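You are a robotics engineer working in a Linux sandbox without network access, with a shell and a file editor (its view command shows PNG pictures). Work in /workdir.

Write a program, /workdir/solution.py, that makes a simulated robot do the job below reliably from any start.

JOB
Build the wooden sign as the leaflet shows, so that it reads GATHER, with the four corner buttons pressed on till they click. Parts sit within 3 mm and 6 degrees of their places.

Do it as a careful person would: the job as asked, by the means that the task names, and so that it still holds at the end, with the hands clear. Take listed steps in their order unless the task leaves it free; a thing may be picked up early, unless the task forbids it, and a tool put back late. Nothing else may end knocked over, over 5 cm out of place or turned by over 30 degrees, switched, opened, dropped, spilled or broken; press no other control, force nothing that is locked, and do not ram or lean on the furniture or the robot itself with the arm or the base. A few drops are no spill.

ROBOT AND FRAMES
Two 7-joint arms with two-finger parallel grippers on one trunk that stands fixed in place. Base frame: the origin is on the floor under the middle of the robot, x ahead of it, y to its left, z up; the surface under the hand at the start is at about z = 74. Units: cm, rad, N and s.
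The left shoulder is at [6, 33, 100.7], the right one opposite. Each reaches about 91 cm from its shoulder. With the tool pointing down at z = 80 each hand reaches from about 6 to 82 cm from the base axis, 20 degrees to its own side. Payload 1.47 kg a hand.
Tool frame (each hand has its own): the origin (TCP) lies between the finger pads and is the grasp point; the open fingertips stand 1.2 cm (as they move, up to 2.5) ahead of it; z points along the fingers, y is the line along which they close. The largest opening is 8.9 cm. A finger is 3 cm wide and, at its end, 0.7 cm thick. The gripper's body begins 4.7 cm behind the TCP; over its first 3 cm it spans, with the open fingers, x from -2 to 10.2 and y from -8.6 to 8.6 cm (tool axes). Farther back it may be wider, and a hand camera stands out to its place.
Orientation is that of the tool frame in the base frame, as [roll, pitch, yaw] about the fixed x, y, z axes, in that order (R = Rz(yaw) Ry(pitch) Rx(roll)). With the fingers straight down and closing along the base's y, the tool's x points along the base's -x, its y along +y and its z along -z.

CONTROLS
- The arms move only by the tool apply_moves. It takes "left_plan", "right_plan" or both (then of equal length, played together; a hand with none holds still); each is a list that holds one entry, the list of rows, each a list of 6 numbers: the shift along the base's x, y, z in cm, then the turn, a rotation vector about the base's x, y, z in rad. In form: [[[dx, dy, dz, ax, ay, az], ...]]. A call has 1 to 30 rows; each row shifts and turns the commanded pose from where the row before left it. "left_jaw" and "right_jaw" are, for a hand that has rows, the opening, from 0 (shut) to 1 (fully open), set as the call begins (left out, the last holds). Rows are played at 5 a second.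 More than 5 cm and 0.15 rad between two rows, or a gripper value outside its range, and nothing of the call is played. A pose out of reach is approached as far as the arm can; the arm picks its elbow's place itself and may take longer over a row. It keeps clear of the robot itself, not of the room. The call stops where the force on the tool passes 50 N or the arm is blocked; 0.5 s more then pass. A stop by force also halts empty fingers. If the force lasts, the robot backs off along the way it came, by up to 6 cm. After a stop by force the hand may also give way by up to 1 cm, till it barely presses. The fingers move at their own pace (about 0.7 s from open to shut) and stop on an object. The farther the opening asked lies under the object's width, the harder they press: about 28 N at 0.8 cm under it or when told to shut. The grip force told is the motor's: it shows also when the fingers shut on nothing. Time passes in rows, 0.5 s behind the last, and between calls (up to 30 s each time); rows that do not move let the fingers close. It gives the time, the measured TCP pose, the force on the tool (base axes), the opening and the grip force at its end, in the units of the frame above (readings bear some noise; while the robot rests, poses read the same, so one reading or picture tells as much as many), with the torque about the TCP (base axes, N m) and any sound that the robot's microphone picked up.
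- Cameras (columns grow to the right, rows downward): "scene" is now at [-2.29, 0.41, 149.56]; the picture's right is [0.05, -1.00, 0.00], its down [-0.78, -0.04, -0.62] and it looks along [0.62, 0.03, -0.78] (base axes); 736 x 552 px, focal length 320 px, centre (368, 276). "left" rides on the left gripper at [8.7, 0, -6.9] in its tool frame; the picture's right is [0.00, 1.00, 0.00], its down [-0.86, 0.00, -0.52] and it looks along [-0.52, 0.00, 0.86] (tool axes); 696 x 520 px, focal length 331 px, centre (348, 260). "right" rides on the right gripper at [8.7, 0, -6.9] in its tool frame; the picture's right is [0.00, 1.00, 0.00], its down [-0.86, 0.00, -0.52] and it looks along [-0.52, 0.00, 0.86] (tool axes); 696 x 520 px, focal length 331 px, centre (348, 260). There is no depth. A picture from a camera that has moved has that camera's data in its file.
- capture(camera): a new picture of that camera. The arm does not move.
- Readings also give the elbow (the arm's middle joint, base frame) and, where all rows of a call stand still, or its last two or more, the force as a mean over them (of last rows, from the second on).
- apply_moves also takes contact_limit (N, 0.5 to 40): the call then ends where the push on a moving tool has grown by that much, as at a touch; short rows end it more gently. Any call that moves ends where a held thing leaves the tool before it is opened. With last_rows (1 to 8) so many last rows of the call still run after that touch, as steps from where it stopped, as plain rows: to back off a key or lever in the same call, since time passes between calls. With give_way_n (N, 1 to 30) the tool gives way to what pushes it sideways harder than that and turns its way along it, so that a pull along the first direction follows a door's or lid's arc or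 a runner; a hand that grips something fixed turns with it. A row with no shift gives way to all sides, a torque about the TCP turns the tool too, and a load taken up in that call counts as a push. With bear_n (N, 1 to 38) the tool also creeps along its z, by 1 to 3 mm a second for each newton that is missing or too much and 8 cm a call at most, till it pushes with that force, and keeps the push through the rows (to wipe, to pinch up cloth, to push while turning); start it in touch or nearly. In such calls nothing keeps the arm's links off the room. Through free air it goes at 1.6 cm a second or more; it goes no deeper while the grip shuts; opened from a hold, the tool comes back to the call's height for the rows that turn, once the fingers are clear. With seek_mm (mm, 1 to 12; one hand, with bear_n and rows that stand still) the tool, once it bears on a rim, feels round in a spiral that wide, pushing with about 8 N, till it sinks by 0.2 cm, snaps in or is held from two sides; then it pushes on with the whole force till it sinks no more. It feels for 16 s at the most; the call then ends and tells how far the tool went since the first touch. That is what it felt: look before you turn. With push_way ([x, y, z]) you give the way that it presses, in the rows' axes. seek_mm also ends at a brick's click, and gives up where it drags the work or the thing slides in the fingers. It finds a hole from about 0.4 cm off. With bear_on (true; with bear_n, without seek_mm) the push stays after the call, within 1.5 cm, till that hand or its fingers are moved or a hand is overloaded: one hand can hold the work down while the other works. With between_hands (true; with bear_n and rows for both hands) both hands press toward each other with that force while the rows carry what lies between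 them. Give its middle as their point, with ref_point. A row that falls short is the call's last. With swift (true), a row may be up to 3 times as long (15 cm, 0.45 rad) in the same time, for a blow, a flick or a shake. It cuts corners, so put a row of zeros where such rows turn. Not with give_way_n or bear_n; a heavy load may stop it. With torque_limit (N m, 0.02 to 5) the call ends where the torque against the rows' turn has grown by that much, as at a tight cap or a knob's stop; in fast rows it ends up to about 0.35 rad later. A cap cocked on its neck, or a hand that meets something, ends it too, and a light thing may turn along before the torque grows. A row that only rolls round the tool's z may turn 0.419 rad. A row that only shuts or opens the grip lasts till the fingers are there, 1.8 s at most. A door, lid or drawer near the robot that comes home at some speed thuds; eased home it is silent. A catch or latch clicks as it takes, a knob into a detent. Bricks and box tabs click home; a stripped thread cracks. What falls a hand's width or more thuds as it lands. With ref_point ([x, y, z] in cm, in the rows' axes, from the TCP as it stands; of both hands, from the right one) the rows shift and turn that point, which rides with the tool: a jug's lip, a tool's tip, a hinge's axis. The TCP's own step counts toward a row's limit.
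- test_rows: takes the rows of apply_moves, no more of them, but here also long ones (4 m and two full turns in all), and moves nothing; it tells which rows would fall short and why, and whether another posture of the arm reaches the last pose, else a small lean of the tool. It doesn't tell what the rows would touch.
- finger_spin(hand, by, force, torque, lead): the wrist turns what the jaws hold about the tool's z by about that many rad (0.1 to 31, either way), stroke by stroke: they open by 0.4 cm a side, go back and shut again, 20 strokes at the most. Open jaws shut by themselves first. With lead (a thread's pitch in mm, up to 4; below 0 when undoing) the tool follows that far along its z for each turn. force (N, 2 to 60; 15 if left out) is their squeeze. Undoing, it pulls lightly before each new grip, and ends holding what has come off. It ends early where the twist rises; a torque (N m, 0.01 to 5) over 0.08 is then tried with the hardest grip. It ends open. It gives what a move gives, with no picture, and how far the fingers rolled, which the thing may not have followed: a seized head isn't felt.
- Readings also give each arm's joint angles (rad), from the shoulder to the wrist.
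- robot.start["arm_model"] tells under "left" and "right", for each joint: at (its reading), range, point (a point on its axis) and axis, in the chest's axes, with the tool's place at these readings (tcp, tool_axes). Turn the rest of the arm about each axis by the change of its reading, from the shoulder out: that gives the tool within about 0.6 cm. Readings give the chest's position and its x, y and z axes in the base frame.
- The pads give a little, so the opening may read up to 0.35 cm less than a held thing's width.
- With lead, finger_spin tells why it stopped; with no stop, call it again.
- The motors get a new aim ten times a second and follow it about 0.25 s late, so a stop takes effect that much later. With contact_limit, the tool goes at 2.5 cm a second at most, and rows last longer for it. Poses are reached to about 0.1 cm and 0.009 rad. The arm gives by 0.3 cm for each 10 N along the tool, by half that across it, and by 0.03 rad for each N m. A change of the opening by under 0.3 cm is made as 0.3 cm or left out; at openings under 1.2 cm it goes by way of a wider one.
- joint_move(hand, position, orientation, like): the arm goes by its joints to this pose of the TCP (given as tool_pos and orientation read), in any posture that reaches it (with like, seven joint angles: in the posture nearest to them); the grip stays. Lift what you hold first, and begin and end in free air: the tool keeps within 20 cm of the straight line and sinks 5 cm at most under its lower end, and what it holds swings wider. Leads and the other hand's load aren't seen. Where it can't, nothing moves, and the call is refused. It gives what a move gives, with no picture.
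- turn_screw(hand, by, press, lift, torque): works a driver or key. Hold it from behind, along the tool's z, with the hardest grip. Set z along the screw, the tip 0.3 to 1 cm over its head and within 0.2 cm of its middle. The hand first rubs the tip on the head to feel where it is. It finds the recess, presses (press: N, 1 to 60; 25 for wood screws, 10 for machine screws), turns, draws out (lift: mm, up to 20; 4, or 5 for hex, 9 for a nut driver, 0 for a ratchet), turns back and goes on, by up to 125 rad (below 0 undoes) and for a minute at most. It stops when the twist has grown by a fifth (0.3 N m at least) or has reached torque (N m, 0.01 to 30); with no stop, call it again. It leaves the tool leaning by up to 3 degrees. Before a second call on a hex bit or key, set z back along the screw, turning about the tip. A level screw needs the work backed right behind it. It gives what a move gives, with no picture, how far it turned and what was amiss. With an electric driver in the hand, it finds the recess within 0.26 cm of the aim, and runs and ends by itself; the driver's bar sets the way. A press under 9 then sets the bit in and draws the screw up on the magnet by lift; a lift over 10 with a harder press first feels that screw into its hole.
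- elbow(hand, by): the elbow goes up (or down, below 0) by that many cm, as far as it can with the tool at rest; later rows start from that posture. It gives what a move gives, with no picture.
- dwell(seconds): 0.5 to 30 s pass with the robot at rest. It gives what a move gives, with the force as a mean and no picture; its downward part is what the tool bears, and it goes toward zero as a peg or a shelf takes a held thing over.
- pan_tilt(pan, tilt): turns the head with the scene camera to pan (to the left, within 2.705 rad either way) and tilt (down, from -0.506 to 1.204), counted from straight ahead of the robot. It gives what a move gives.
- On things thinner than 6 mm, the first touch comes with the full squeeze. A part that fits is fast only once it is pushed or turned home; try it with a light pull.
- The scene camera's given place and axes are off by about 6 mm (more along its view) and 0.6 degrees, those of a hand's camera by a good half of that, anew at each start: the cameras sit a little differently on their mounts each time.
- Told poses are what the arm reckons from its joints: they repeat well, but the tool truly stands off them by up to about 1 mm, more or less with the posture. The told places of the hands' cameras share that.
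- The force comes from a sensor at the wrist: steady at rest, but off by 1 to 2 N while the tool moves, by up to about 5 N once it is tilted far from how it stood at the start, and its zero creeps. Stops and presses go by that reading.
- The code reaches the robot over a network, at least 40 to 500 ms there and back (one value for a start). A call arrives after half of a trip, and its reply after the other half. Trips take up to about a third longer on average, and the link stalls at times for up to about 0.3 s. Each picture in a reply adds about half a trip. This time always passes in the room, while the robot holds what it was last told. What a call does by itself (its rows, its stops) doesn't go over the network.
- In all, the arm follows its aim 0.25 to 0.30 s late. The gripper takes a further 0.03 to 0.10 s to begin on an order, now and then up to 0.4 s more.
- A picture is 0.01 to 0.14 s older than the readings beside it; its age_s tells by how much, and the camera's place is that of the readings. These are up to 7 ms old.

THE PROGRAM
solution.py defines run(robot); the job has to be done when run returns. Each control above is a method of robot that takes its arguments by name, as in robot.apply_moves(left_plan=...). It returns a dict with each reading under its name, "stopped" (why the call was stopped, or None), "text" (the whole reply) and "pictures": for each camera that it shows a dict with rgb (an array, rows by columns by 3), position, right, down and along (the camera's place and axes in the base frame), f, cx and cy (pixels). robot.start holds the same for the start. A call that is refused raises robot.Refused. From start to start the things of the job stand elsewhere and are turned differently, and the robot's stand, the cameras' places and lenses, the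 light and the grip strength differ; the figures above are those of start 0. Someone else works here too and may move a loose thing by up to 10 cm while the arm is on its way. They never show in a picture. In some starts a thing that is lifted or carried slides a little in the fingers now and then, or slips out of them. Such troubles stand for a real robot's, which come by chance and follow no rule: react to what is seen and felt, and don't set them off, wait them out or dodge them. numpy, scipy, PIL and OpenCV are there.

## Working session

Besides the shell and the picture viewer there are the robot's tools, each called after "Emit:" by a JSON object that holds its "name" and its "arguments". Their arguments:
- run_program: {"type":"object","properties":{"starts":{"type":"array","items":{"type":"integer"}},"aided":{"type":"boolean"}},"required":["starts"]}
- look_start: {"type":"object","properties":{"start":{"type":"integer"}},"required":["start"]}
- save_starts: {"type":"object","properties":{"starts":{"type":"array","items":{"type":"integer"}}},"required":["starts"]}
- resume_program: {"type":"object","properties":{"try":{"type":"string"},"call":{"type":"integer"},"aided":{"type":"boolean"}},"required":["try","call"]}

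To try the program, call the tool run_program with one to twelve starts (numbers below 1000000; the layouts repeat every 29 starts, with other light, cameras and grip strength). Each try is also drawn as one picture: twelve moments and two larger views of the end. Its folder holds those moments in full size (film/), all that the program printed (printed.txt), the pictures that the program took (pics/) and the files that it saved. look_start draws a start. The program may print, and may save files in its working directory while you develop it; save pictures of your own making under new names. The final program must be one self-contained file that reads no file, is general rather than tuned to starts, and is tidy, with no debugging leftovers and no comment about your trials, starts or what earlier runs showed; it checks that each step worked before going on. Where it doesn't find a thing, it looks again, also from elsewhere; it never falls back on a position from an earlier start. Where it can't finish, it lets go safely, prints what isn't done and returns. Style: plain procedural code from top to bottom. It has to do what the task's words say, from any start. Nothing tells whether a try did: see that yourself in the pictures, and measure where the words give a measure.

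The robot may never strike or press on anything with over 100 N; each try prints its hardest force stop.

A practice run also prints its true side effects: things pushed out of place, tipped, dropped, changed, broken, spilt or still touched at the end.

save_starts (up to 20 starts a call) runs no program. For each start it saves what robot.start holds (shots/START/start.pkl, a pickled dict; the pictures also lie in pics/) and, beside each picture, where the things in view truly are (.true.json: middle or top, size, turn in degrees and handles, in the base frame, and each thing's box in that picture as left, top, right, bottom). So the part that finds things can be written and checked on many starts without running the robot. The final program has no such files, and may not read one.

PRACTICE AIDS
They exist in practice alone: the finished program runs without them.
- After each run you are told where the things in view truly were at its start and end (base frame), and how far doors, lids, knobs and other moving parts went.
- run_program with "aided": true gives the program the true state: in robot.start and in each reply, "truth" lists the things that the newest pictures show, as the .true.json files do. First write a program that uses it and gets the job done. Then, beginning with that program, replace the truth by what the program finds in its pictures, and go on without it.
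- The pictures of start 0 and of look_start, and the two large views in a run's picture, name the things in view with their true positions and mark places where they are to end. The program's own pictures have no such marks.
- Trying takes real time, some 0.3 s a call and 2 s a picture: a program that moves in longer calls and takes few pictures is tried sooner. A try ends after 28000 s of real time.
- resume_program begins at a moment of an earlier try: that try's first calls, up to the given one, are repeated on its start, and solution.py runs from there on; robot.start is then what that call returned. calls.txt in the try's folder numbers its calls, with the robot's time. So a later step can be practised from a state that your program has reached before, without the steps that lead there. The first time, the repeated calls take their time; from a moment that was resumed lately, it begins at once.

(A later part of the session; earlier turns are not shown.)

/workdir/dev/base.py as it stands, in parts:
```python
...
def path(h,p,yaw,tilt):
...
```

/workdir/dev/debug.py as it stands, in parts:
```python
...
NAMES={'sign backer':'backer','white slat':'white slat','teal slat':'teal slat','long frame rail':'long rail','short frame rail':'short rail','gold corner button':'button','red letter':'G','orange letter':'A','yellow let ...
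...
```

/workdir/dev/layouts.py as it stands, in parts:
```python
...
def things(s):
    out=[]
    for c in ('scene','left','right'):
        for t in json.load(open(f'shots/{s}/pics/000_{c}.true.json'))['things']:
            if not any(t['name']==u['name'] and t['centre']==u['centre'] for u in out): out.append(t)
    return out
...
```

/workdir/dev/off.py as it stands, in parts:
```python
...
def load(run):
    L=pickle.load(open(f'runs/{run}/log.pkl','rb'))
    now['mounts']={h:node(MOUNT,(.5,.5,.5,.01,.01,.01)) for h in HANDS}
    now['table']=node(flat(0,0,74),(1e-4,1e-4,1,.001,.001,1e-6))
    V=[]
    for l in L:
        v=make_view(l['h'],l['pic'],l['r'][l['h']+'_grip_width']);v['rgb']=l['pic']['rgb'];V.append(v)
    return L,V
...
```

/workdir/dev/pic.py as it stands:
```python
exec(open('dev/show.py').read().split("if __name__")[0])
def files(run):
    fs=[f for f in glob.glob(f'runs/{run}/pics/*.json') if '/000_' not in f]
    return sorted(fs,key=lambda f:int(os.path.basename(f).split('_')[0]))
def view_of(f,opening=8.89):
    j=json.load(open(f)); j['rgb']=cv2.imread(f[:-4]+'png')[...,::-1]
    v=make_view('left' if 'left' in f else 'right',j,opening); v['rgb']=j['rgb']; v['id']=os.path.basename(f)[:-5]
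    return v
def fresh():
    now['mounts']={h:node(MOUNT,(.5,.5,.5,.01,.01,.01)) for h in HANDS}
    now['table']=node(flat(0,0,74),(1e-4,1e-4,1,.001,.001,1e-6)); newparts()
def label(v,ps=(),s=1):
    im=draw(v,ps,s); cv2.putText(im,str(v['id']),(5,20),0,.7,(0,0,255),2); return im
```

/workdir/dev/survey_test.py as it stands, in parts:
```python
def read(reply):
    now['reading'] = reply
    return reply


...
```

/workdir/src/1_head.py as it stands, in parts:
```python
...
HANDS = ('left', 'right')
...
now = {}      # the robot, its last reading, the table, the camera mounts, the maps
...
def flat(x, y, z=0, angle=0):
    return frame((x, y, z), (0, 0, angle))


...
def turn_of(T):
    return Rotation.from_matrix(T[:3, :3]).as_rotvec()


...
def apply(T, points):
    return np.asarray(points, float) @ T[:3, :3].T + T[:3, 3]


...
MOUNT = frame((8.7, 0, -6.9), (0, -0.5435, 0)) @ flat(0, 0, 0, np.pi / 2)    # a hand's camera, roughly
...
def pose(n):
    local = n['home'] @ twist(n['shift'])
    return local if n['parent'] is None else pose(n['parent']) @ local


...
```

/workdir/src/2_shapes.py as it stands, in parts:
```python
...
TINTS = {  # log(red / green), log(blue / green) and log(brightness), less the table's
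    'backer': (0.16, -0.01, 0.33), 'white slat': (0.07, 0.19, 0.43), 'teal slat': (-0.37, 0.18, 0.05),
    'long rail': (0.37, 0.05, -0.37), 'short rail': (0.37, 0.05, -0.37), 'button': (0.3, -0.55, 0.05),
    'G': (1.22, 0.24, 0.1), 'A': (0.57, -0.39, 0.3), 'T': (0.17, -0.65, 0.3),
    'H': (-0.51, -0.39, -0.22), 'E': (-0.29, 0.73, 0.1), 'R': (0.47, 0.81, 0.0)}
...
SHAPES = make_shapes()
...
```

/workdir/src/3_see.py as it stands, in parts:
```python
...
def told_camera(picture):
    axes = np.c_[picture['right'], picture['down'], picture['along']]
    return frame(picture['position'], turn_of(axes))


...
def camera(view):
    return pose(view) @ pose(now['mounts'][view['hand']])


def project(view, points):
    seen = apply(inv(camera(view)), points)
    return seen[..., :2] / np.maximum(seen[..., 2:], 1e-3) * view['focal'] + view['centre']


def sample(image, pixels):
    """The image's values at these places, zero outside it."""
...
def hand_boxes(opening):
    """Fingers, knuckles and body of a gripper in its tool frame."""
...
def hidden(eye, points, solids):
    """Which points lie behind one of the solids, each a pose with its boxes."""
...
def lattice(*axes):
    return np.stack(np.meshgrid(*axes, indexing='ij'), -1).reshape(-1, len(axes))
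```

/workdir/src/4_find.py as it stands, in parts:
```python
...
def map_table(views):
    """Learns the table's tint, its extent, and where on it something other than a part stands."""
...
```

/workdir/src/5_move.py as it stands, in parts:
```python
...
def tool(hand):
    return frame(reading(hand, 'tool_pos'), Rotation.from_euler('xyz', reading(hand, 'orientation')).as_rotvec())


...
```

Emit:
{"name": "save_starts", "arguments": {"starts": [165,166,167,168,169,170,171,172,173,174,175,176,177,178,179,180,181,182,183,184]}}

```text
shots/165: start.pkl, pics/000_scene.true.json, pics/000_right.true.json, pics/000_left.true.json
shots/166: start.pkl, pics/000_scene.true.json, pics/000_right.true.json, pics/000_left.true.json
shots/167: start.pkl, pics/000_scene.true.json, pics/000_right.true.json, pics/000_left.true.json
shots/168: start.pkl, pics/000_scene.true.json, pics/000_right.true.json, pics/000_left.true.json
shots/169: start.pkl, pics/000_scene.true.json, pics/000_right.true.json, pics/000_left.true.json
shots/170: start.pkl, pics/000_scene.true.json, pics/000_right.true.json, pics/000_left.true.json
shots/171: start.pkl, pics/000_scene.true.json, pics/000_right.true.json, pics/000_left.true.json
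shots/172: start.pkl, pics/000_scene.true.json, pics/000_right.true.json, pics/000_left.true.json
shots/173: start.pkl, pics/000_scene.true.json, pics/000_right.true.json, pics/000_left.true.json
shots/174: start.pkl, pics/000_scene.true.json, pics/000_right.true.json, pics/000_left.true.json
shots/175: start.pkl, pics/000_scene.true.json, pics/000_right.true.json, pics/000_left.true.json
shots/176: start.pkl, pics/000_scene.true.json, pics/000_right.true.json, pics/000_left.true.json
shots/177: start.pkl, pics/000_scene.true.json, pics/000_right.true.json, pics/000_left.true.json
shots/178: start.pkl, pics/000_scene.true.json, pics/000_right.true.json, pics/000_left.true.json
shots/179: start.pkl, pics/000_scene.true.json, pics/000_right.true.json, pics/000_left.true.json
shots/180: start.pkl, pics/000_scene.true.json, pics/000_right.true.json, pics/000_left.true.json
shots/181: start.pkl, pics/000_scene.true.json, pics/000_right.true.json, pics/000_left.true.json
shots/182: start.pkl, pics/000_scene.true.json, pics/000_right.true.json, pics/000_left.true.json
shots/183: start.pkl, pics/000_scene.true.json, pics/000_right.true.json, pics/000_left.true.json
shots/184: start.pkl, pics/000_scene.true.json, pics/000_right.true.json, pics/000_left.true.json
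```

Emit:
{"name": "save_starts", "arguments": {"starts": [185,186,187,188,189,190,191,192,193,194,195,196,197,198,199,200,201,202,203,204]}}

```text
shots/185: start.pkl, pics/000_scene.true.json, pics/000_right.true.json, pics/000_left.true.json
shots/186: start.pkl, pics/000_scene.true.json, pics/000_right.true.json, pics/000_left.true.json
shots/187: start.pkl, pics/000_scene.true.json, pics/000_right.true.json, pics/000_left.true.json
shots/188: start.pkl, pics/000_scene.true.json, pics/000_right.true.json, pics/000_left.true.json
shots/189: start.pkl, pics/000_scene.true.json, pics/000_right.true.json, pics/000_left.true.json
shots/190: start.pkl, pics/000_scene.true.json, pics/000_right.true.json, pics/000_left.true.json
shots/191: start.pkl, pics/000_scene.true.json, pics/000_right.true.json, pics/000_left.true.json
shots/192: start.pkl, pics/000_scene.true.json, pics/000_right.true.json, pics/000_left.true.json
shots/193: start.pkl, pics/000_scene.true.json, pics/000_right.true.json, pics/000_left.true.json
shots/194: start.pkl, pics/000_scene.true.json, pics/000_right.true.json, pics/000_left.true.json
shots/195: start.pkl, pics/000_scene.true.json, pics/000_right.true.json, pics/000_left.true.json
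shots/196: start.pkl, pics/000_scene.true.json, pics/000_right.true.json, pics/000_left.true.json
shots/197: start.pkl, pics/000_scene.true.json, pics/000_right.true.json, pics/000_left.true.json
shots/198: start.pkl, pics/000_scene.true.json, pics/000_right.true.json, pics/000_left.true.json
shots/199: start.pkl, pics/000_scene.true.json, pics/000_right.true.json, pics/000_left.true.json
shots/200: start.pkl, pics/000_scene.true.json, pics/000_right.true.json, pics/000_left.true.json
shots/201: start.pkl, pics/000_scene.true.json, pics/000_right.true.json, pics/000_left.true.json
shots/202: start.pkl, pics/000_scene.true.json, pics/000_right.true.json, pics/000_left.true.json
shots/203: start.pkl, pics/000_scene.true.json, pics/000_right.true.json, pics/000_left.true.json
shots/204: start.pkl, pics/000_scene.true.json, pics/000_right.true.json, pics/000_left.true.json
```

```bash
cd /workdir; cat > /tmp/a.py <<'EOF'
exec(open('dev/pic.py').read())
R=[]
for d in sorted(glob.glob('shots/*'),key=lambda d:int(d.split('/')[1])):
    s=pickle.load(open(d+'/start.pkl','rb')); now['reading']=s; n=int(d.split('/')[1])
    for h in HANDS:
        p=s['pictures'][h]; e=inv(MOUNT)@inv(tool(h))@told_camera(p)
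        im=p['rgb'].astype(np.float32)
        g=im.mean(2)
        m=(im[...,1]>im[...,0]*1.0)&(im[...,1]>im[...,2]*1.15)&(g>60); m=cv2.erode(np.uint8(m),np.ones((9,9)))>0
        if m.sum()<500: m=np.ones_like(m)
        t=np.median(im[m],0); hp=g-cv2.GaussianBlur(g,(0,0),1.5); noise=1.48*np.median(abs(hp[m]))
        gm=np.hypot(cv2.Sobel(g,-1,1,0),cv2.Sobel(g,-1,0,1)); gb=cv2.GaussianBlur(g,(0,0),2); gm2=np.hypot(cv2.Sobel(gb,-1,1,0),cv2.Sobel(gb,-1,0,1))
        sharp=np.percentile(gm,99.5)/np.percentile(gm2,99.5)
        R.append((n,h=='right',norm(e[:3,3]),norm(turn_of(e)),p['f'],t[1],np.log(t[0]/t[1]),np.log(t[2]/t[1]),noise,sharp,(im.max(2)>=253).mean(),*s['chest position'] if 'chest position' in s else s.get('chest_position',[0,0,0])))
R=np.array(R); print(len(R))
for i,name in enumerate(['off','rot','f','bright','r/g','b/g','noise','sharp','sat','cx','cy','cz'],2):
    o=np.argsort(R[:,i]); f=lambda r:'%d%s %.2f'%(r[0],'LR'[int(r[1])],r[i])
    print(name,'median %.2f'%np.median(R[:,i]),'| low',[f(R[j]) for j in o[:4]],'| high',[f(R[j]) for j in o[-5:]])
EOF
python /tmp/a.py
```

```text
  File "/tmp/a.py", line 14
    R.append((n,h=='right',norm(e[:3,3]),norm(turn_of(e)),p['f'],t[1],np.log(t[0]/t[1]),np.log(t[2]/t[1]),noise,sharp,(im.max(2)>=253).mean(),*s['chest position'] if 'chest position' in s else s.get('chest_position',[0,0,0])))
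                                                                                                                                                                   ^^
SyntaxError: invalid syntax
```

```bash
cd /workdir; sed -i "s/\*s\['chest position'\] if 'chest position' in s else s.get('chest_position',\[0,0,0\])/*s['chest position']/" /tmp/a.py; python /tmp/a.py
```

```text
258
off median 0.05 | low ['4R 0.01', '175R 0.01', '194R 0.01', '162R 0.01'] | high ['160R 0.13', '145L 0.17', '188R 0.27', '199R 0.37', '103L 0.52']
rot median 0.00 | low ['174R 0.00', '151R 0.00', '127L 0.00', '22L 0.00'] | high ['169R 0.00', '12R 0.00', '145L 0.00', '177R 0.00', '177L 0.00']
f median 331.30 | low ['0L 331.30', '0R 331.30', '1L 331.30', '1R 331.30'] | high ['202R 331.30', '203L 331.30', '203R 331.30', '204L 331.30', '204R 331.30']
bright median 168.00 | low ['179R 99.00', '12R 100.00', '13R 109.00', '138L 110.00'] | high ['10L 223.00', '125L 227.00', '125R 228.00', '108L 234.00', '188R 238.00']
r/g median -0.03 | low ['111R -0.53', '200R -0.49', '179R -0.48', '12R -0.48'] | high ['204R 0.12', '149R 0.17', '136R 0.18', '184R 0.18', '115R 0.20']
b/g median -0.29 | low ['12R -0.78', '111R -0.75', '179R -0.72', '200R -0.64'] | high ['157L -0.16', '155L -0.16', '16L -0.16', '2L -0.16', '132R -0.16']
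noise median 1.13 | low ['155L 0.51', '162L 0.57', '146R 0.59', '113L 0.60'] | high ['197R 2.66', '147L 2.74', '134R 2.82', '111L 2.92', '136R 3.19']
sharp median 2.41 | low ['122R 1.86', '142R 1.87', '152L 1.88', '183R 1.89'] | high ['148R 3.08', '10L 3.11', '116L 3.22', '164L 3.25', '127L 3.26']
sat median 0.01 | low ['18R 0.00', '173L 0.00', '109L 0.00', '177L 0.00'] | high ['10L 0.13', '114L 0.13', '125L 0.14', '108L 0.15', '123L 0.18']
cx median 0.00 | low ['107R -0.02', '107L -0.02', '170R -0.02', '170L -0.02'] | high ['20R 0.02', '8L 0.03', '8R 0.03', '12R 0.03', '12L 0.03']
cy median 0.00 | low ['152L -0.03', '152R -0.03', '185L -0.02', '185R -0.02'] | high ['194R 0.02', '14R 0.02', '164L 0.02', '184L 0.03', '184R 0.03']
cz median 100.70 | low ['108L 100.67', '108R 100.67', '15L 100.67', '15R 100.67'] | high ['139R 100.72', '139L 100.72', '178L 100.72', '204L 100.73', '204R 100.73']
```

Emit:
{"name": "run_program", "arguments": {"starts": [103,199,188,108,125,123,179,136]}}

```text
start 103: the program ran to its end; ended at 1952 s after 1004 calls; force stops 0; side effects: none; picture: runs/028_start103/film.png
truly, at the start (base frame, cm): sign backer middle [65.7, 3.3, 76.2], turned -91.0 degrees; teal slat middle [60.2, 24.5, 74.5], turned 0.0 degrees; long frame rail middle [44.4, 1.9, 74.8], turned -92.0 degrees; short frame rail middle [73.0, -20.2, 74.8], turned -108.0 degrees; teal slat middle [64.1, 43.3, 74.5], turned -16.0 degrees; long frame rail middle [49.0, 1.7, 74.8], turned -88.0 degrees; short frame rail middle [73.3, -32.5, 74.8], turned 39.0 degrees; red letter middle [78.3, -7.9, 74.8], turned 41.0 degrees; orange letter middle [54.9, -22.8, 74.8], turned -95.0 degrees; yellow letter middle [58.3, -39.4, 74.8], turned 165.0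 degrees; green letter middle [57.3, -30.4, 74.8], turned 110.0 degrees; blue letter middle [44.8, -45.5, 74.8], turned -141.0 degrees; purple letter middle [45.0, -34.1, 74.8], turned -114.0 degrees; white slat middle [57.6, 31.3, 74.8], turned -1.0 degrees; gold corner button middle [51.3, -31.1, 74.8], turned -178.0 degrees; gold corner button middle [41.1, -18.9, 74.8], turned 92.0 degrees
truly, at the end (base frame, cm): sign backer middle [60.4, -2.0, 76.2], turned -90.0 degrees; teal slat middle [65.4, -1.9, 75.4], turned 90.0 degrees; long frame rail middle [66.9, -2.0, 76.7], turned 90.0 degrees; short frame rail middle [60.3, -17.0, 76.7], turned -90.0 degrees; teal slat middle [55.3, -1.9, 75.4], turned -90.0 degrees; long frame rail middle [53.8, -1.9, 76.7], turned -90.0 degrees; short frame rail middle [60.4, 13.0, 76.7], turned 90.0 degrees; red letter middle [60.4, 9.5, 76.7], turned -90.0 degrees; orange letter middle [60.4, 4.9, 76.7], turned -90.0 degrees; yellow letter middle [60.4, 0.3, 76.7], turned -90.0 degrees; green letter middle [60.4, -4.3, 76.7], turned -90.0 degrees; blue letter middle [60.3, -8.9, 76.7], turned -90.0 degrees; purple letter middle [60.3, -13.6, 76.7], turned -90.0 degrees; white slat middle [60.4, -2.0, 75.7], turned -90.0 degrees; gold corner button middle [53.8, -16.9, 78.4], turned 149.0 degrees; gold corner button middle [66.9, 13.0, 78.4], turned -67.0 degrees
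The sign is built and reads GATHER.
  SLIP ['teal slat'] [56.08, 24.83, 82.96]
  put_on teal slat False
TIDY teal slat held
  SINK FAILED short rail
  SINK FAILED short rail
  SINK FAILED short rail
  SINK FAILED short rail
  put_on short rail False
TIDY short rail held
  SLIP ['button'] [51.18, 6.96, 83.37]
placed 17 pics 307 cpu 139

start 199: the program ran to its end; ended at 1323 s after 780 calls; force stops 0; side effects: none; picture: runs/028_start199/film.png
truly, at the start (base frame, cm): sign backer middle [64.0, 5.0, 76.2], turned -93.0 degrees; teal slat middle [57.9, 30.5, 74.5], turned 0.0 degrees; long frame rail middle [44.5, 9.1, 74.8], turned -89.0 degrees; short frame rail middle [77.5, -1.8, 74.8], turned -16.0 degrees; teal slat middle [59.6, 52.0, 74.5], turned 20.0 degrees; long frame rail middle [52.6, 9.6, 74.8], turned -89.0 degrees; short frame rail middle [62.0, -23.3, 74.8], turned -82.0 degrees; red letter middle [81.1, -33.6, 74.8], turned -128.0 degrees; orange letter middle [43.8, -42.8, 74.8], turned -60.0 degrees; yellow letter middle [53.9, -16.5, 74.8], turned 170.0 degrees; green letter middle [59.4, -29.5, 74.8], turned 13.0 degrees; blue letter middle [46.6, -15.8, 74.8], turned -112.0 degrees; purple letter middle [49.7, -31.6, 74.8], turned -163.0 degrees; white slat middle [71.4, 39.4, 74.8], turned -3.0 degrees; gold corner button middle [69.6, -33.2, 74.8], turned -156.0 degrees; gold corner button middle [74.3, -16.5, 74.8], turned -128.0 degrees
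truly, at the end (base frame, cm): sign backer middle [58.5, -4.0, 76.2], turned -79.0 degrees; teal slat middle [63.4, -3.1, 75.4], turned 101.0 degrees; long frame rail middle [52.1, -5.2, 76.7], turned 101.0 degrees; short frame rail middle [61.3, -18.7, 76.7], turned -79.0 degrees; teal slat middle [53.6, -5.0, 75.4], turned -79.0 degrees; long frame rail middle [64.9, -2.8, 76.7], turned 101.0 degrees; short frame rail middle [55.7, 10.7, 76.7], turned -79.0 degrees; red letter middle [56.4, 7.2, 76.7], turned -79.0 degrees; orange letter middle [57.3, 2.7, 76.7], turned -79.0 degrees; yellow letter middle [58.1, -1.8, 76.7], turned -79.0 degrees; green letter middle [59.0, -6.3, 76.7], turned -79.0 degrees; blue letter middle [59.9, -10.8, 76.7], turned -79.0 degrees; purple letter middle [60.7, -15.3, 76.7], turned -79.0 degrees; white slat middle [58.5, -4.0, 75.7], turned -79.0 degrees; gold corner button middle [49.3, 9.5, 78.4], turned -134.0 degrees; gold corner button middle [54.9, -20.0, 78.4], turned -142.0 degrees
The sign is built and reads GATHER.
  put_on button False
TIDY button held
placed 17 pics 224 cpu 85

start 188: the program ran to its end; ended at 1317 s after 822 calls; force stops 0; side effects: none; picture: runs/028_start188/film.png
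truly, at the start (base frame, cm): sign backer middle [74.1, 11.5, 76.2], turned -90.0 degrees; teal slat middle [59.9, 10.8, 74.5], turned -94.0 degrees; long frame rail middle [45.5, 17.6, 74.8], turned -89.0 degrees; short frame rail middle [60.1, -39.9, 74.8], turned 46.0 degrees; teal slat middle [66.7, 56.6, 74.5], turned -180.0 degrees; long frame rail middle [50.9, 18.9, 74.8], turned -85.0 degrees; short frame rail middle [68.3, -19.0, 74.8], turned -88.0 degrees; red letter middle [46.4, -3.7, 74.8], turned -165.0 degrees; orange letter middle [55.5, -20.3, 74.8], turned -69.0 degrees; yellow letter middle [63.0, -27.3, 74.8], turned 100.0 degrees; green letter middle [55.2, -28.0, 74.8], turned -77.0 degrees; blue letter middle [47.3, -38.9, 74.8], turned 111.0 degrees; purple letter middle [45.5, -25.2, 74.8], turned 174.0 degrees; white slat middle [62.4, 43.4, 74.8], turned -2.0 degrees; gold corner button middle [71.0, -14.6, 74.8], turned -38.0 degrees; gold corner button middle [67.2, -10.1, 74.8], turned 0.0 degrees
truly, at the end (base frame, cm): sign backer middle [59.2, 1.7, 76.2], turned -80.0 degrees; teal slat middle [54.2, 0.9, 75.4], turned -80.0 degrees; long frame rail middle [52.7, 0.6, 76.7], turned 100.0 degrees; short frame rail middle [56.5, 16.5, 76.7], turned 100.0 degrees; teal slat middle [64.1, 2.6, 75.4], turned 100.0 degrees; long frame rail middle [65.6, 2.8, 76.7], turned -80.0 degrees; short frame rail middle [61.7, -13.0, 76.7], turned -80.0 degrees; red letter middle [57.2, 13.1, 76.7], turned -80.0 degrees; orange letter middle [57.9, 8.6, 76.7], turned -80.0 degrees; yellow letter middle [58.8, 4.0, 76.7], turned -80.0 degrees; green letter middle [59.5, -0.5, 76.7], turned -80.0 degrees; blue letter middle [60.3, -5.0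, 76.7], turned -80.0 degrees; purple letter middle [61.1, -9.5, 76.7], turned -80.0 degrees; white slat middle [59.1, 1.8, 75.7], turned -80.0 degrees; gold corner button middle [50.2, 15.4, 78.4], turned -38.0 degrees; gold corner button middle [63.0, 17.6, 78.4], turned 27.0 degrees
The sign is built and reads GATHER.
PICK FAILED teal slat 6.2 [0.124, 0.639, 0.309, 1.747, -0.253, 0.792, 2.051]
TIDY teal slat loose
placed 17 pics 247 cpu 98

start 108: the program ran to its end; ended at 1267 s after 455 calls; force stops 0; side effects: none; picture: runs/028_start108/film.png
truly, at the start (base frame, cm): sign backer middle [67.9, 1.7, 76.2], turned -91.0 degrees; teal slat middle [61.9, 22.3, 74.5], turned 1.0 degrees; long frame rail middle [47.0, 1.4, 74.8], turned -91.0 degrees; short frame rail middle [69.7, -18.2, 74.8], turned -86.0 degrees; teal slat middle [65.9, 46.4, 74.5], turned -15.0 degrees; long frame rail middle [53.6, -3.5, 74.8], turned -95.0 degrees; short frame rail middle [79.4, -25.2, 74.8], turned 71.0 degrees; red letter middle [77.8, -33.9, 74.8], turned 14.0 degrees; orange letter middle [46.4, -20.8, 74.8], turned -21.0 degrees; yellow letter middle [63.8, -51.6, 74.8], turned -81.0 degrees; green letter middle [67.5, -35.6, 74.8], turned -29.0 degrees; blue letter middle [54.6, -37.6, 74.8], turned 98.0 degrees; purple letter middle [48.3, -28.1, 74.8], turned -75.0 degrees; white slat middle [64.9, 33.0, 74.8], turned -4.0 degrees; gold corner button middle [61.1, -39.8, 74.8], turned -28.0 degrees; gold corner button middle [53.2, -44.6, 74.8], turned 132.0 degrees
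truly, at the end (base frame, cm): sign backer middle [67.9, 1.7, 76.2], turned -91.0 degrees; teal slat middle [61.9, 22.3, 74.5], turned 1.0 degrees; long frame rail middle [47.0, 1.4, 74.8], turned -91.0 degrees; short frame rail middle [69.7, -18.2, 74.8], turned -86.0 degrees; teal slat middle [65.9, 46.4, 74.5], turned -15.0 degrees; long frame rail middle [53.6, -3.5, 74.8], turned -95.0 degrees; short frame rail middle [79.4, -25.2, 74.8], turned 71.0 degrees; red letter middle [77.8, -33.9, 74.8], turned 14.0 degrees; orange letter middle [46.4, -20.8, 74.8], turned -21.0 degrees; yellow letter middle [63.8, -51.6, 74.8], turned -81.0 degrees; green letter middle [67.5, -35.6, 74.8], turned -29.0 degrees; blue letter middle [54.6, -37.6, 74.8], turned 98.0 degrees; purple letter middle [48.3, -28.1, 74.8], turned -75.0 degrees; white slat middle [64.9, 33.0, 74.8], turned -4.0 degrees; gold corner button middle [61.1, -39.8, 74.8], turned -28.0 degrees; gold corner button middle [53.2, -44.6, 74.8], turned 132.0 degrees
Not done: white slat, teal slat, teal slat, long rail, long rail, short rail, short rail, button, button, button, button, G, A, T, H, E, R

placed 0 pics 188 cpu 366

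start 125: the program ran to its end; ended at 451 s after 172 calls; force stops 0; side effects: none; picture: runs/028_start125/film.png
truly, at the start (base frame, cm): sign backer middle [76.8, 11.3, 76.2], turned -91.0 degrees; teal slat middle [69.5, 33.6, 74.5], turned 5.0 degrees; long frame rail middle [49.8, 2.8, 74.8], turned -88.0 degrees; short frame rail middle [71.6, -9.3, 74.8], turned -91.0 degrees; teal slat middle [60.7, 59.3, 74.5], turned -36.0 degrees; long frame rail middle [57.0, 10.6, 74.8], turned -98.0 degrees; short frame rail middle [83.0, -20.3, 74.8], turned -162.0 degrees; red letter middle [59.2, -19.5, 74.8], turned -34.0 degrees; orange letter middle [57.3, -11.3, 74.8], turned 169.0 degrees; yellow letter middle [67.4, -15.7, 74.8], turned -93.0 degrees; green letter middle [68.9, -27.3, 74.8], turned -82.0 degrees; blue letter middle [77.4, -34.9, 74.8], turned 59.0 degrees; purple letter middle [54.2, -34.8, 74.8], turned -72.0 degrees; white slat middle [64.7, 43.7, 74.8], turned -180.0 degrees; gold corner button middle [58.1, -25.8, 74.8], turned -18.0 degrees; gold corner button middle [45.4, -4.8, 74.8], turned -92.0 degrees
truly, at the end (base frame, cm): sign backer middle [76.8, 11.3, 76.2], turned -91.0 degrees; teal slat middle [69.5, 33.6, 74.5], turned 5.0 degrees; long frame rail middle [49.8, 2.8, 74.8], turned -88.0 degrees; short frame rail middle [71.6, -9.3, 74.8], turned -91.0 degrees; teal slat middle [60.7, 59.3, 74.5], turned -36.0 degrees; long frame rail middle [57.0, 10.6, 74.8], turned -98.0 degrees; short frame rail middle [83.0, -20.3, 74.8], turned -162.0 degrees; red letter middle [59.2, -19.5, 74.8], turned -34.0 degrees; orange letter middle [57.3, -11.3, 74.8], turned 169.0 degrees; yellow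 letter middle [67.4, -15.7, 74.8], turned -93.0 degrees; green letter middle [68.9, -27.3, 74.8], turned -82.0 degrees; blue letter middle [77.4, -34.9, 74.8], turned 59.0 degrees; purple letter middle [54.2, -34.8, 74.8], turned -72.0 degrees; white slat middle [64.7, 43.7, 74.8], turned -180.0 degrees; gold corner button middle [58.1, -25.8, 74.8], turned -18.0 degrees; gold corner button middle [45.4, -4.8, 74.8], turned -92.0 degrees
Found no backer, or no place for it that both hands reach.
Not done: white slat, teal slat, teal slat, long rail, long rail, short rail, short rail, button, button, button, button, G, A, T, H, E, R

placed 0 pics 72 cpu 92

start 123: the program ran to its end; ended at 544 s after 205 calls; force stops 0; side effects: none; picture: runs/028_start123/film.png
truly, at the start (base frame, cm): sign backer middle [68.7, 7.6, 76.2], turned -101.0 degrees; teal slat middle [57.9, 29.8, 74.5], turned 0.0 degrees; long frame rail middle [45.8, 9.0, 74.8], turned -94.0 degrees; short frame rail middle [72.6, -14.4, 74.8], turned 73.0 degrees; teal slat middle [66.6, 49.9, 74.5], turned 17.0 degrees; long frame rail middle [53.1, 9.6, 74.8], turned -83.0 degrees; short frame rail middle [67.3, -21.9, 74.8], turned -90.0 degrees; red letter middle [48.2, -24.4, 74.8], turned -109.0 degrees; orange letter middle [55.0, -18.5, 74.8], turned 84.0 degrees; yellow letter middle [58.0, -27.8, 74.8], turned 155.0 degrees; green letter middle [50.8, -47.7, 74.8], turned 106.0 degrees; blue letter middle [75.4, -29.9, 74.8], turned -76.0 degrees; purple letter middle [48.8, -12.1, 74.8], turned -93.0 degrees; white slat middle [59.2, 37.6, 74.8], turned 4.0 degrees; gold corner button middle [61.4, -37.3, 74.8], turned -79.0 degrees; gold corner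 button middle [65.9, -30.8, 74.8], turned 153.0 degrees
truly, at the end (base frame, cm): sign backer middle [68.7, 7.6, 76.2], turned -101.0 degrees; teal slat middle [57.9, 29.8, 74.5], turned 0.0 degrees; long frame rail middle [45.8, 9.0, 74.8], turned -94.0 degrees; short frame rail middle [72.6, -14.4, 74.8], turned 73.0 degrees; teal slat middle [66.6, 49.9, 74.5], turned 17.0 degrees; long frame rail middle [53.1, 9.6, 74.8], turned -83.0 degrees; short frame rail middle [67.3, -21.9, 74.8], turned -90.0 degrees; red letter middle [48.2, -24.4, 74.8], turned -109.0 degrees; orange letter middle [55.0, -18.5, 74.8], turned 84.0 degrees; yellow letter middle [58.0, -27.8, 74.8], turned 155.0 degrees; green letter middle [50.8, -47.7, 74.8], turned 106.0 degrees; blue letter middle [75.4, -29.9, 74.8], turned -76.0 degrees; purple letter middle [48.8, -12.1, 74.8], turned -93.0 degrees; white slat middle [59.2, 37.6, 74.8], turned 4.0 degrees; gold corner button middle [61.4, -37.3, 74.8], turned -79.0 degrees; gold corner button middle [65.9, -30.8, 74.8], turned 153.0 degrees
Found no backer, or no place for it that both hands reach.
Not done: white slat, teal slat, teal slat, long rail, long rail, short rail, short rail, button, button, button, button, G, A, T, H, E, R

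placed 0 pics 84 cpu 150

start 179: the program ran to its end; ended at 1368 s after 848 calls; force stops 0; side effects: none; picture: runs/028_start179/film.png
truly, at the start (base frame, cm): sign backer middle [66.2, -1.4, 76.2], turned -92.0 degrees; teal slat middle [60.2, 24.5, 74.5], turned 0.0 degrees; long frame rail middle [43.8, 4.4, 74.8], turned -92.0 degrees; short frame rail middle [65.5, -21.3, 74.8], turned -89.0 degrees; teal slat middle [70.5, 48.2, 74.5], turned 169.0 degrees; long frame rail middle [52.9, 4.1, 74.8], turned 80.0 degrees; short frame rail middle [55.1, -49.1, 74.8], turned -4.0 degrees; red letter middle [54.5, -28.0, 74.8], turned 35.0 degrees; orange letter middle [67.7, -31.0, 74.8], turned -124.0 degrees; yellow letter middle [65.2, -45.8, 74.8], turned -82.0 degrees; green letter middle [47.6, -42.8, 74.8], turned -39.0 degrees; blue letter middle [78.4, -19.3, 74.8], turned -6.0 degrees; purple letter middle [88.4, -31.3, 74.8], turned -108.0 degrees; white slat middle [60.9, 32.0, 74.8], turned 0.0 degrees; gold corner button middle [82.4, -31.4, 74.8], turned 141.0 degrees; gold corner button middle [45.9, -26.5, 74.8], turned 146.0 degrees
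truly, at the end (base frame, cm): sign backer middle [54.6, -2.3, 76.2], turned -90.0 degrees; teal slat middle [59.6, -2.3, 75.4], turned 90.0 degrees; long frame rail middle [48.1, -2.3, 76.7], turned -90.0 degrees; short frame rail middle [54.6, -17.3, 76.7], turned -90.0 degrees; teal slat middle [49.6, -2.3, 75.4], turned -90.0 degrees; long frame rail middle [61.1, -2.3, 76.7], turned -90.0 degrees; short frame rail middle [54.6, 12.7, 76.7], turned -90.0 degrees; red letter middle [54.6, 9.2, 76.7], turned -90.0 degrees; orange letter middle [54.6, 4.6, 76.7], turned -90.0 degrees; yellow letter middle [54.6, 0.1, 76.7], turned -90.0 degrees; green letter middle [54.7, -4.5, 76.7], turned -90.0 degrees; blue letter middle [54.6, -9.2, 76.7], turned -90.0 degrees; purple letter middle [54.7, -13.8, 76.7], turned -90.0 degrees; white slat middle [54.6, -2.3, 75.7], turned -90.0 degrees; gold corner button middle [61.1, -17.3, 78.4], turned 91.0 degrees; gold corner button middle [48.1, -17.3, 78.4], turned 163.0 degrees
The sign is built and reads GATHER.
  SLIP ['teal slat'] [56.13, 29.32, 82.91]
  TRAVEL SHORT left [56.092 25.    82.85 ] [0.038 4.32  0.06 ] [0.003 0.001 0.003] [0.185, 0.295, -0.115, 2.09
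  put_on teal slat False
TIDY teal slat held
  SLIP ['teal slat'] [59.94, -5.17, 78.72]
  SINK FAILED teal slat
  put_on teal slat False
TIDY teal slat held
  SLIP ['T'] [65.31, -45.71, 82.42]
PICK FAILED T 0.36 [0.016, 0.628, -0.281, 1.611, 0.211, 0.929, -2.066]
placed 17 pics 251 cpu 121

start 136: the program ran to its end; ended at 1731 s after 837 calls; force stops 0; side effects: none; picture: runs/028_start136/film.png
truly, at the start (base frame, cm): sign backer middle [68.4, 1.5, 76.2], turned -86.0 degrees; teal slat middle [74.1, 26.7, 74.5], turned -10.0 degrees; long frame rail middle [51.3, 6.4, 74.8], turned -91.0 degrees; short frame rail middle [65.6, -24.4, 74.8], turned -107.0 degrees; teal slat middle [73.1, 51.2, 74.5], turned 175.0 degrees; long frame rail middle [55.7, 0.1, 74.8], turned -90.0 degrees; short frame rail middle [84.0, -22.9, 74.8], turned -13.0 degrees; red letter middle [76.6, -36.1, 74.8], turned 166.0 degrees; orange letter middle [52.3, -22.6, 74.8], turned -83.0 degrees; yellow letter middle [84.3, -35.5, 74.8], turned 120.0 degrees; green letter middle [55.4, -36.6, 74.8], turned 21.0 degrees; blue letter middle [75.7, -51.0, 74.8], turned 179.0 degrees; purple letter middle [47.1, -29.7, 74.8], turned -154.0 degrees; white slat middle [76.1, 37.5, 74.8], turned -5.0 degrees; gold corner button middle [76.9, -27.6, 74.8], turned -178.0 degrees; gold corner button middle [59.8, -43.0, 74.8], turned -97.0 degrees
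truly, at the end (base frame, cm): sign backer middle [56.3, 0.3, 76.2], turned -80.0 degrees; teal slat middle [51.4, -0.6, 75.4], turned -80.0 degrees; long frame rail middle [62.7, 1.5, 76.7], turned 100.0 degrees; short frame rail middle [53.7, 15.1, 76.7], turned -80.0 degrees; teal slat middle [61.3, 1.2, 75.4], turned 100.0 degrees; long frame rail middle [49.9, -0.9, 76.7], turned -80.0 degrees; short frame rail middle [58.9, -14.4, 76.7], turned 100.0 degrees; red letter middle [54.2, 11.7, 76.7], turned -80.0 degrees; orange letter middle [55.0, 7.1, 76.7], turned -80.0 degrees; yellow letter middle [55.9, 2.6, 76.7], turned -80.0 degrees; green letter middle [56.6, -1.9, 76.7], turned -80.0 degrees; blue letter middle [57.5, -6.4, 76.7], turned -80.0 degrees; purple letter middle [58.2, -10.9, 76.7], turned -80.0 degrees; white slat middle [56.3, 0.4, 75.7], turned -80.0 degrees; gold corner button middle [60.1, 16.2, 78.4], turned -123.0 degrees; gold corner button middle [47.3, 13.9, 78.4], turned -69.0 degrees
The sign is built and reads GATHER.
PICK FAILED long rail 3.2 [-0.087, 0.719, -0.18, 1.576, 0.154, 0.862, -0.59]
TIDY long rail loose
  put_on long rail False
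TIDY long rail held
placed 17 pics 235 cpu 107
```

```bash
cd /workdir; for s in 108 125 123; do echo == $s; grep -E "SURVEY|SITE" runs/028_start$s/dbg.txt | cut -c1-260; done; python - <<'EOF'
import cv2,numpy as np
rows=[]
for s in (108,125,123):
    rows.append(np.hstack([cv2.resize(cv2.imread(f'/workdir/runs/028_start{s}/v{i:03d}.png'),None,fx=.6,fy=.6,interpolation=cv2.INTER_AREA) for i in (0,2,10,11)]))
cv2.imwrite('/tmp/o.png',np.vstack(rows))
EOF
```

```text
== 108
  227 #77 SURVEY [-0.001  0.     1.    74.042] [array([-0.171,  0.179,  0.288, -0.003,  0.001, -0.006]), array([ 0.286,  0.164,  0.752, -0.001,  0.002,  0.004])] ['white slat']
  227 #77 SITE [49.     0.    -1.571] [67.856  1.686 -1.596] ['long rail', 'long rail']
  496 #171 SURVEY [-0.001 -0.     1.    73.975] [array([-0.175,  0.18 ,  0.348, -0.002,  0.001, -0.006]), array([ 0.279,  0.158,  0.814, -0.001,  0.002,  0.004])] ['white slat']
  496 #171 SITE [53.     0.    -1.396] [67.874  1.687 -1.596] ['long rail', 'long rail']
  762 #266 SURVEY [-0.    -0.     1.    73.959] [array([-0.168,  0.171,  0.366, -0.002,  0.001, -0.005]), array([ 0.274,  0.166,  0.825, -0.   ,  0.002,  0.004])] ['white slat']
  762 #266 SITE [49.     0.    -1.571] [67.867  1.679 -1.596] ['long rail', 'long rail']
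== 125
  102 #44 SURVEY [-0.001  0.001  1.    73.968] [array([0.387, 0.146, 0.091, 0.002, 0.002, 0.005]), array([ 0.272, -0.037, -0.019, -0.001,  0.007, -0.   ])] ['backer']
  256 #106 SURVEY [-0.001  0.001  1.    74.021] [array([0.386, 0.165, 0.05 , 0.002, 0.002, 0.005]), array([ 0.281, -0.041, -0.049, -0.001,  0.007, -0.   ])] ['backer']
  415 #168 SURVEY [-0.001  0.001  1.    73.995] [array([0.389, 0.158, 0.07 , 0.002, 0.002, 0.005]), array([ 0.28 , -0.036, -0.038, -0.   ,  0.007, -0.   ])] ['backer']
== 123
   93 #44 SURVEY [-0.    -0.     1.    73.968] [array([-0.258, -0.126,  0.035,  0.005, -0.   ,  0.001]), array([ 0.084,  0.147,  0.266, -0.005, -0.003,  0.004])] ['backer']
  376 #139 SURVEY [-0.    -0.     1.    73.968] [array([-0.245, -0.142,  0.028,  0.004, -0.001,  0.001]), array([ 0.104,  0.163,  0.329, -0.005, -0.003,  0.004])] ['backer', 'white slat']
  508 #201 SURVEY [-0.    -0.     1.    73.996] [array([-0.247, -0.134,  0.01 ,  0.004, -0.001,  0.001]), array([ 0.099,  0.165,  0.301, -0.005, -0.003,  0.004])] ['backer']
```

View /tmp/o.png

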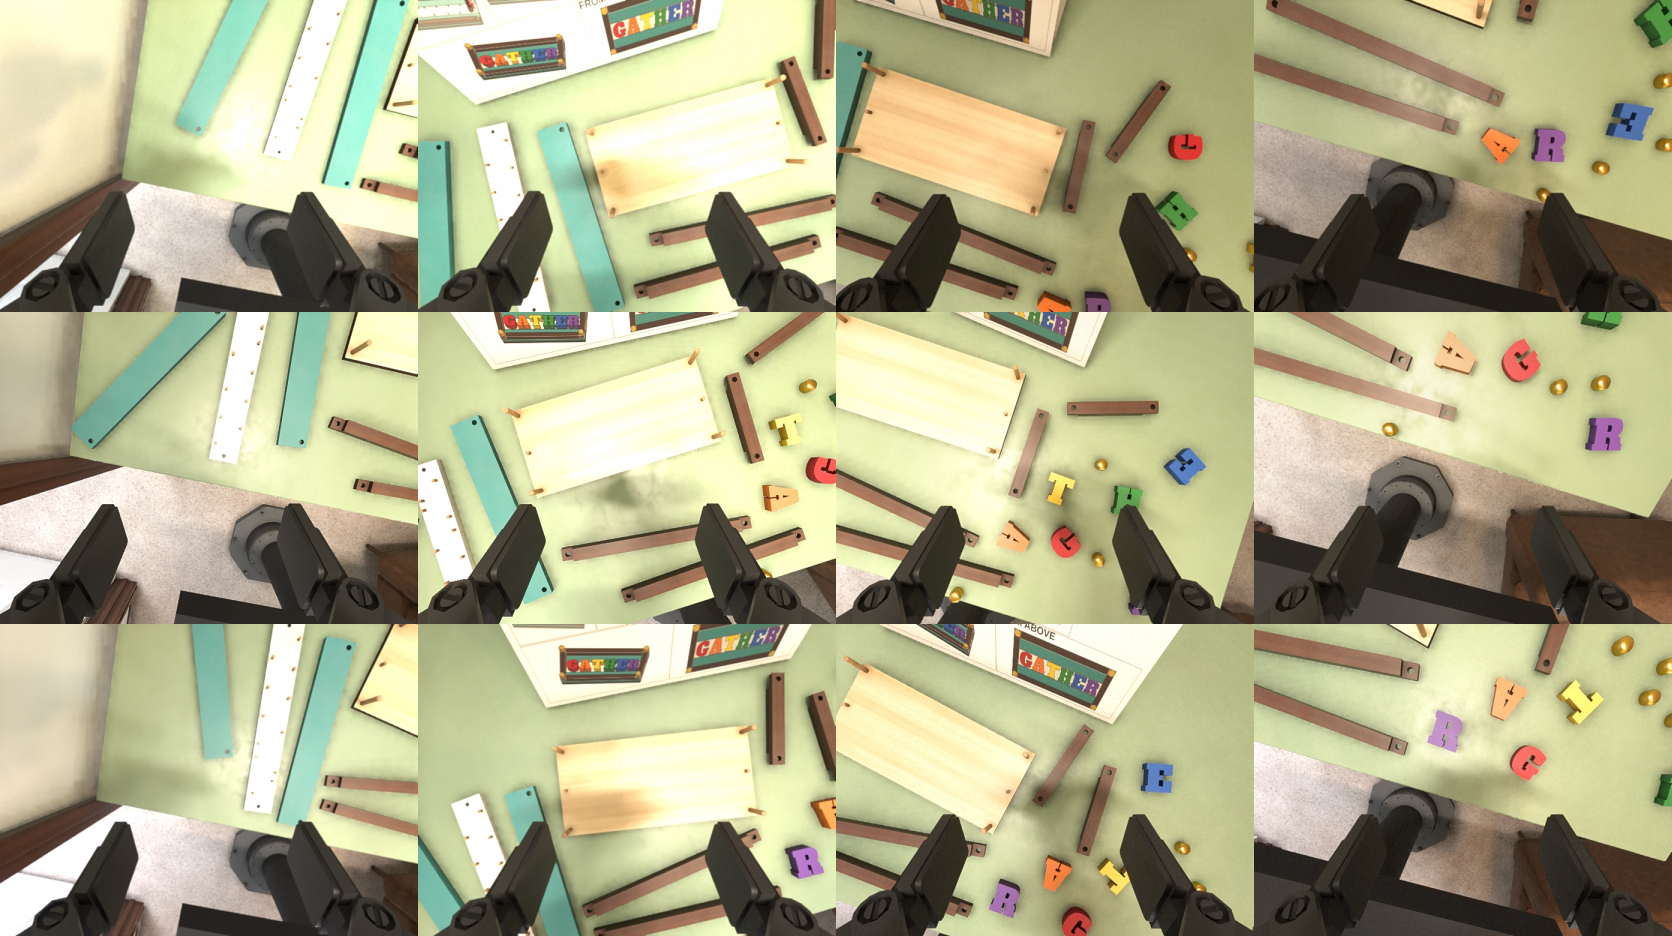

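```bash
cd /workdir; cat > dev/tints.py <<'EOF'
exec(open('dev/pic.py').read())
def survey_views(run,n=16):
    fs=files(run); 
    if os.path.basename(fs[0]).split('_')[1][0]!=os.path.basename(fs[1]).split('_')[1][0]: fs=fs[2:]
    fresh(); return [view_of(f) for f in fs[:n]]
if __name__=='__main__':
  for run in ['028_start108','028_start125','028_start123','028_start188','028_start179','019_start45','016_start10']:
    V=survey_views(run); map_table(V); T=things(int(run.split('start')[1])%29)
    for h in HANDS:
        tt=now['table tint'][h]
        def rgb_of(t): 
            l=np.array([t[0],0,t[1]]); return np.exp(l-l.max()+t[2])-4
        print(run,h,'table',rgb_of(tt).round())
        out=[]
        for t in T:
            k=NAMES[t['name']]
            if k not in ('backer','white slat','T','A','teal slat','G') : continue
            P=apply(flat(*t['centre'][:2],74+SHAPES[k]['height'],np.radians(t['yaw'])),lattice(np.linspace(-.6,.6,7)*SHAPES[k]['half'][0],np.linspace(-.3,.3,3)*SHAPES[k]['half'][1]+(0 if k not in 'ATG' else 1.3),[0]))
            S=[]
            for v in V:
                if v['hand']!=h: continue
                u=project(v,P); ok=(abs(u-v['centre'])<v['centre']-5).all(1)&~hidden(camera(v)[:3,3],P,[(pose(v),hand_boxes(8.9))])
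                if ok.any(): S.append(sample(v['tint'],u[ok]))
            if S:
                m=np.median(np.vstack(S),0); pred=rgb_of(tt+TINTS[k])
                out.append('%s %s pred %s'%(k[:5],rgb_of(m).round().astype(int),pred.round().astype(int)))
        print('    ',' | '.join(out))
EOF
python dev/tints.py
```

```text
028_start108 left table [253. 253. 204.]
     backe [254 254 238] pred [354 302 241] | teal  [160 239 212] pred [183 267 258] | teal  [135 204 177] pred [183 267 258] | A [254 199  80] pred [344 193 104] | white [254 254 254] pred [392 366 358]
028_start108 right table [172. 169. 121.]
     backe [246 203 142] pred [241 202 143] | teal  [ 99 149 129] pred [125 181 155] | G [204  54  48] pred [190  53  48] | A [234 128  61] pred [233 128  61] | T [235 179  52] pred [233 194  70] | white [246 223 188] pred [266 245 212]
028_start125 left table [230. 234. 179.]
     backe [254 254 218] pred [327 283 215] | teal  [144 209 185] pred [166 246 227] | teal  [124 182 161] pred [166 246 227] | G [240  91  85] pred [259  75  73] | A [250 203 127] pred [317 181  92] | T [247 240 129] pred [317 272 107] | white [254 254 254] pred [362 343 319]
028_start125 right table [215. 217. 164.]
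     backe [251 248 206] pred [303 260 194] | teal  [138 199 174] pred [155 228 207] | G [232  99  90] pred [240  69  66] | A [237 183 125] pred [294 166  83] | T [241 237 146] pred [294 250  96]
028_start123 left table [222. 225. 174.]
     backe [254 254 202] pred [314 271 208] | teal  [139 205 185] pred [160 237 220] | teal  [118 174 155] pred [160 237 220] | G [249  80  75] pred [249  72  71] | A [243 171  83] pred [305 173  89] | T [248 242 102] pred [305 260 103] | white [254 254 254] pred [348 329 308]
028_start123 right table [205. 207. 158.]
     backe [254 250 198] pred [290 249 188] | teal  [133 197 177] pred [148 218 200] | G [245  97  89] pred [230  66  64] | A [252 183 118] pred [281 159  81] | T [250 227 107] pred [281 239  93]
028_start188 left table [172. 178. 132.]
     backe [242 212 154] pred [249 218 161] | teal  [110 162 144] pred [124 187 168] | teal  [ 96 145 127] pred [124 187 168] | G [226  72  66] pred [197  57  54] | A [243 139  62] pred [241 139  69] | T [209 198 103] pred [241 209  79] | white [234 223 198] pred [275 264 239]
028_start188 right table [214. 216. 161.]
     backe [254 250 190] pred [302 259 192] | teal  [146 200 179] pred [154 227 204] | G [243 106  99] pred [239  68  65] | A [251 183 110] pred [293 165  82] | T [248 240 120] pred [293 249  95]
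028_start179 left table [168. 168. 127.]
     backe [239 203 149] pred [236 201 149] | teal  [106 156 140] pred [121 177 160] | teal  [ 92 133 116] pred [121 177 160] | G [137  39  33] pred [187  52  50] | white [241 227 203] pred [261 243 222]
028_start179 right table [159. 155. 114.]
     backe [228 189 137] pred [223 184 135] | teal  [111 161 145] pred [118 168 149] | G [190  60  54] pred [177  48  45] | A [216 118  63] pred [216 117  57] | T [228 178  64] pred [216 177  66] | white [254 241 215] pred [247 224 201]
019_start45 left table [140. 139. 104.]
     backe [215 172 122] pred [196 166 123] | teal  [ 88 128 117] pred [101 147 133] | teal  [ 76 112 101] pred [101 147 133] | G [157  37  35] pred [155  43  41] | A [205 105  44] pred [190 105  52] | white [217 195 175] pred [217 201 184]
019_start45 right table [159. 169. 134.]
     backe [246 216 167] pred [236 213 167] | teal  [111 174 167] pred [114 178 169] | G [194  54  55] pred [187  56  56] | A [222 124  65] pred [229 136  71] | T [223 183  67] pred [229 204  83] | white [254 254 244] pred [261 258 248]
016_start10 left table [228. 229. 177.]
     backe [254 254 213] pred [321 274 209] | teal  [143 201 179] pred [165 241 224] | teal  [137 198 176] pred [165 241 224] | A [249 172  83] pred [311 175  90] | white [254 254 254] pred [355 332 311]
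016_start10 right table [207. 216. 170.]
     backe [254 253 201] pred [302 268 210] | teal  [118 187 176] pred [149 228 216] | G [246  95  90] pred [239  71  71] | A [252 173 102] pred [293 171  90] | T [254 250 130] pred [293 258 104] | white [254 254 245] pred [335 325 311]
```

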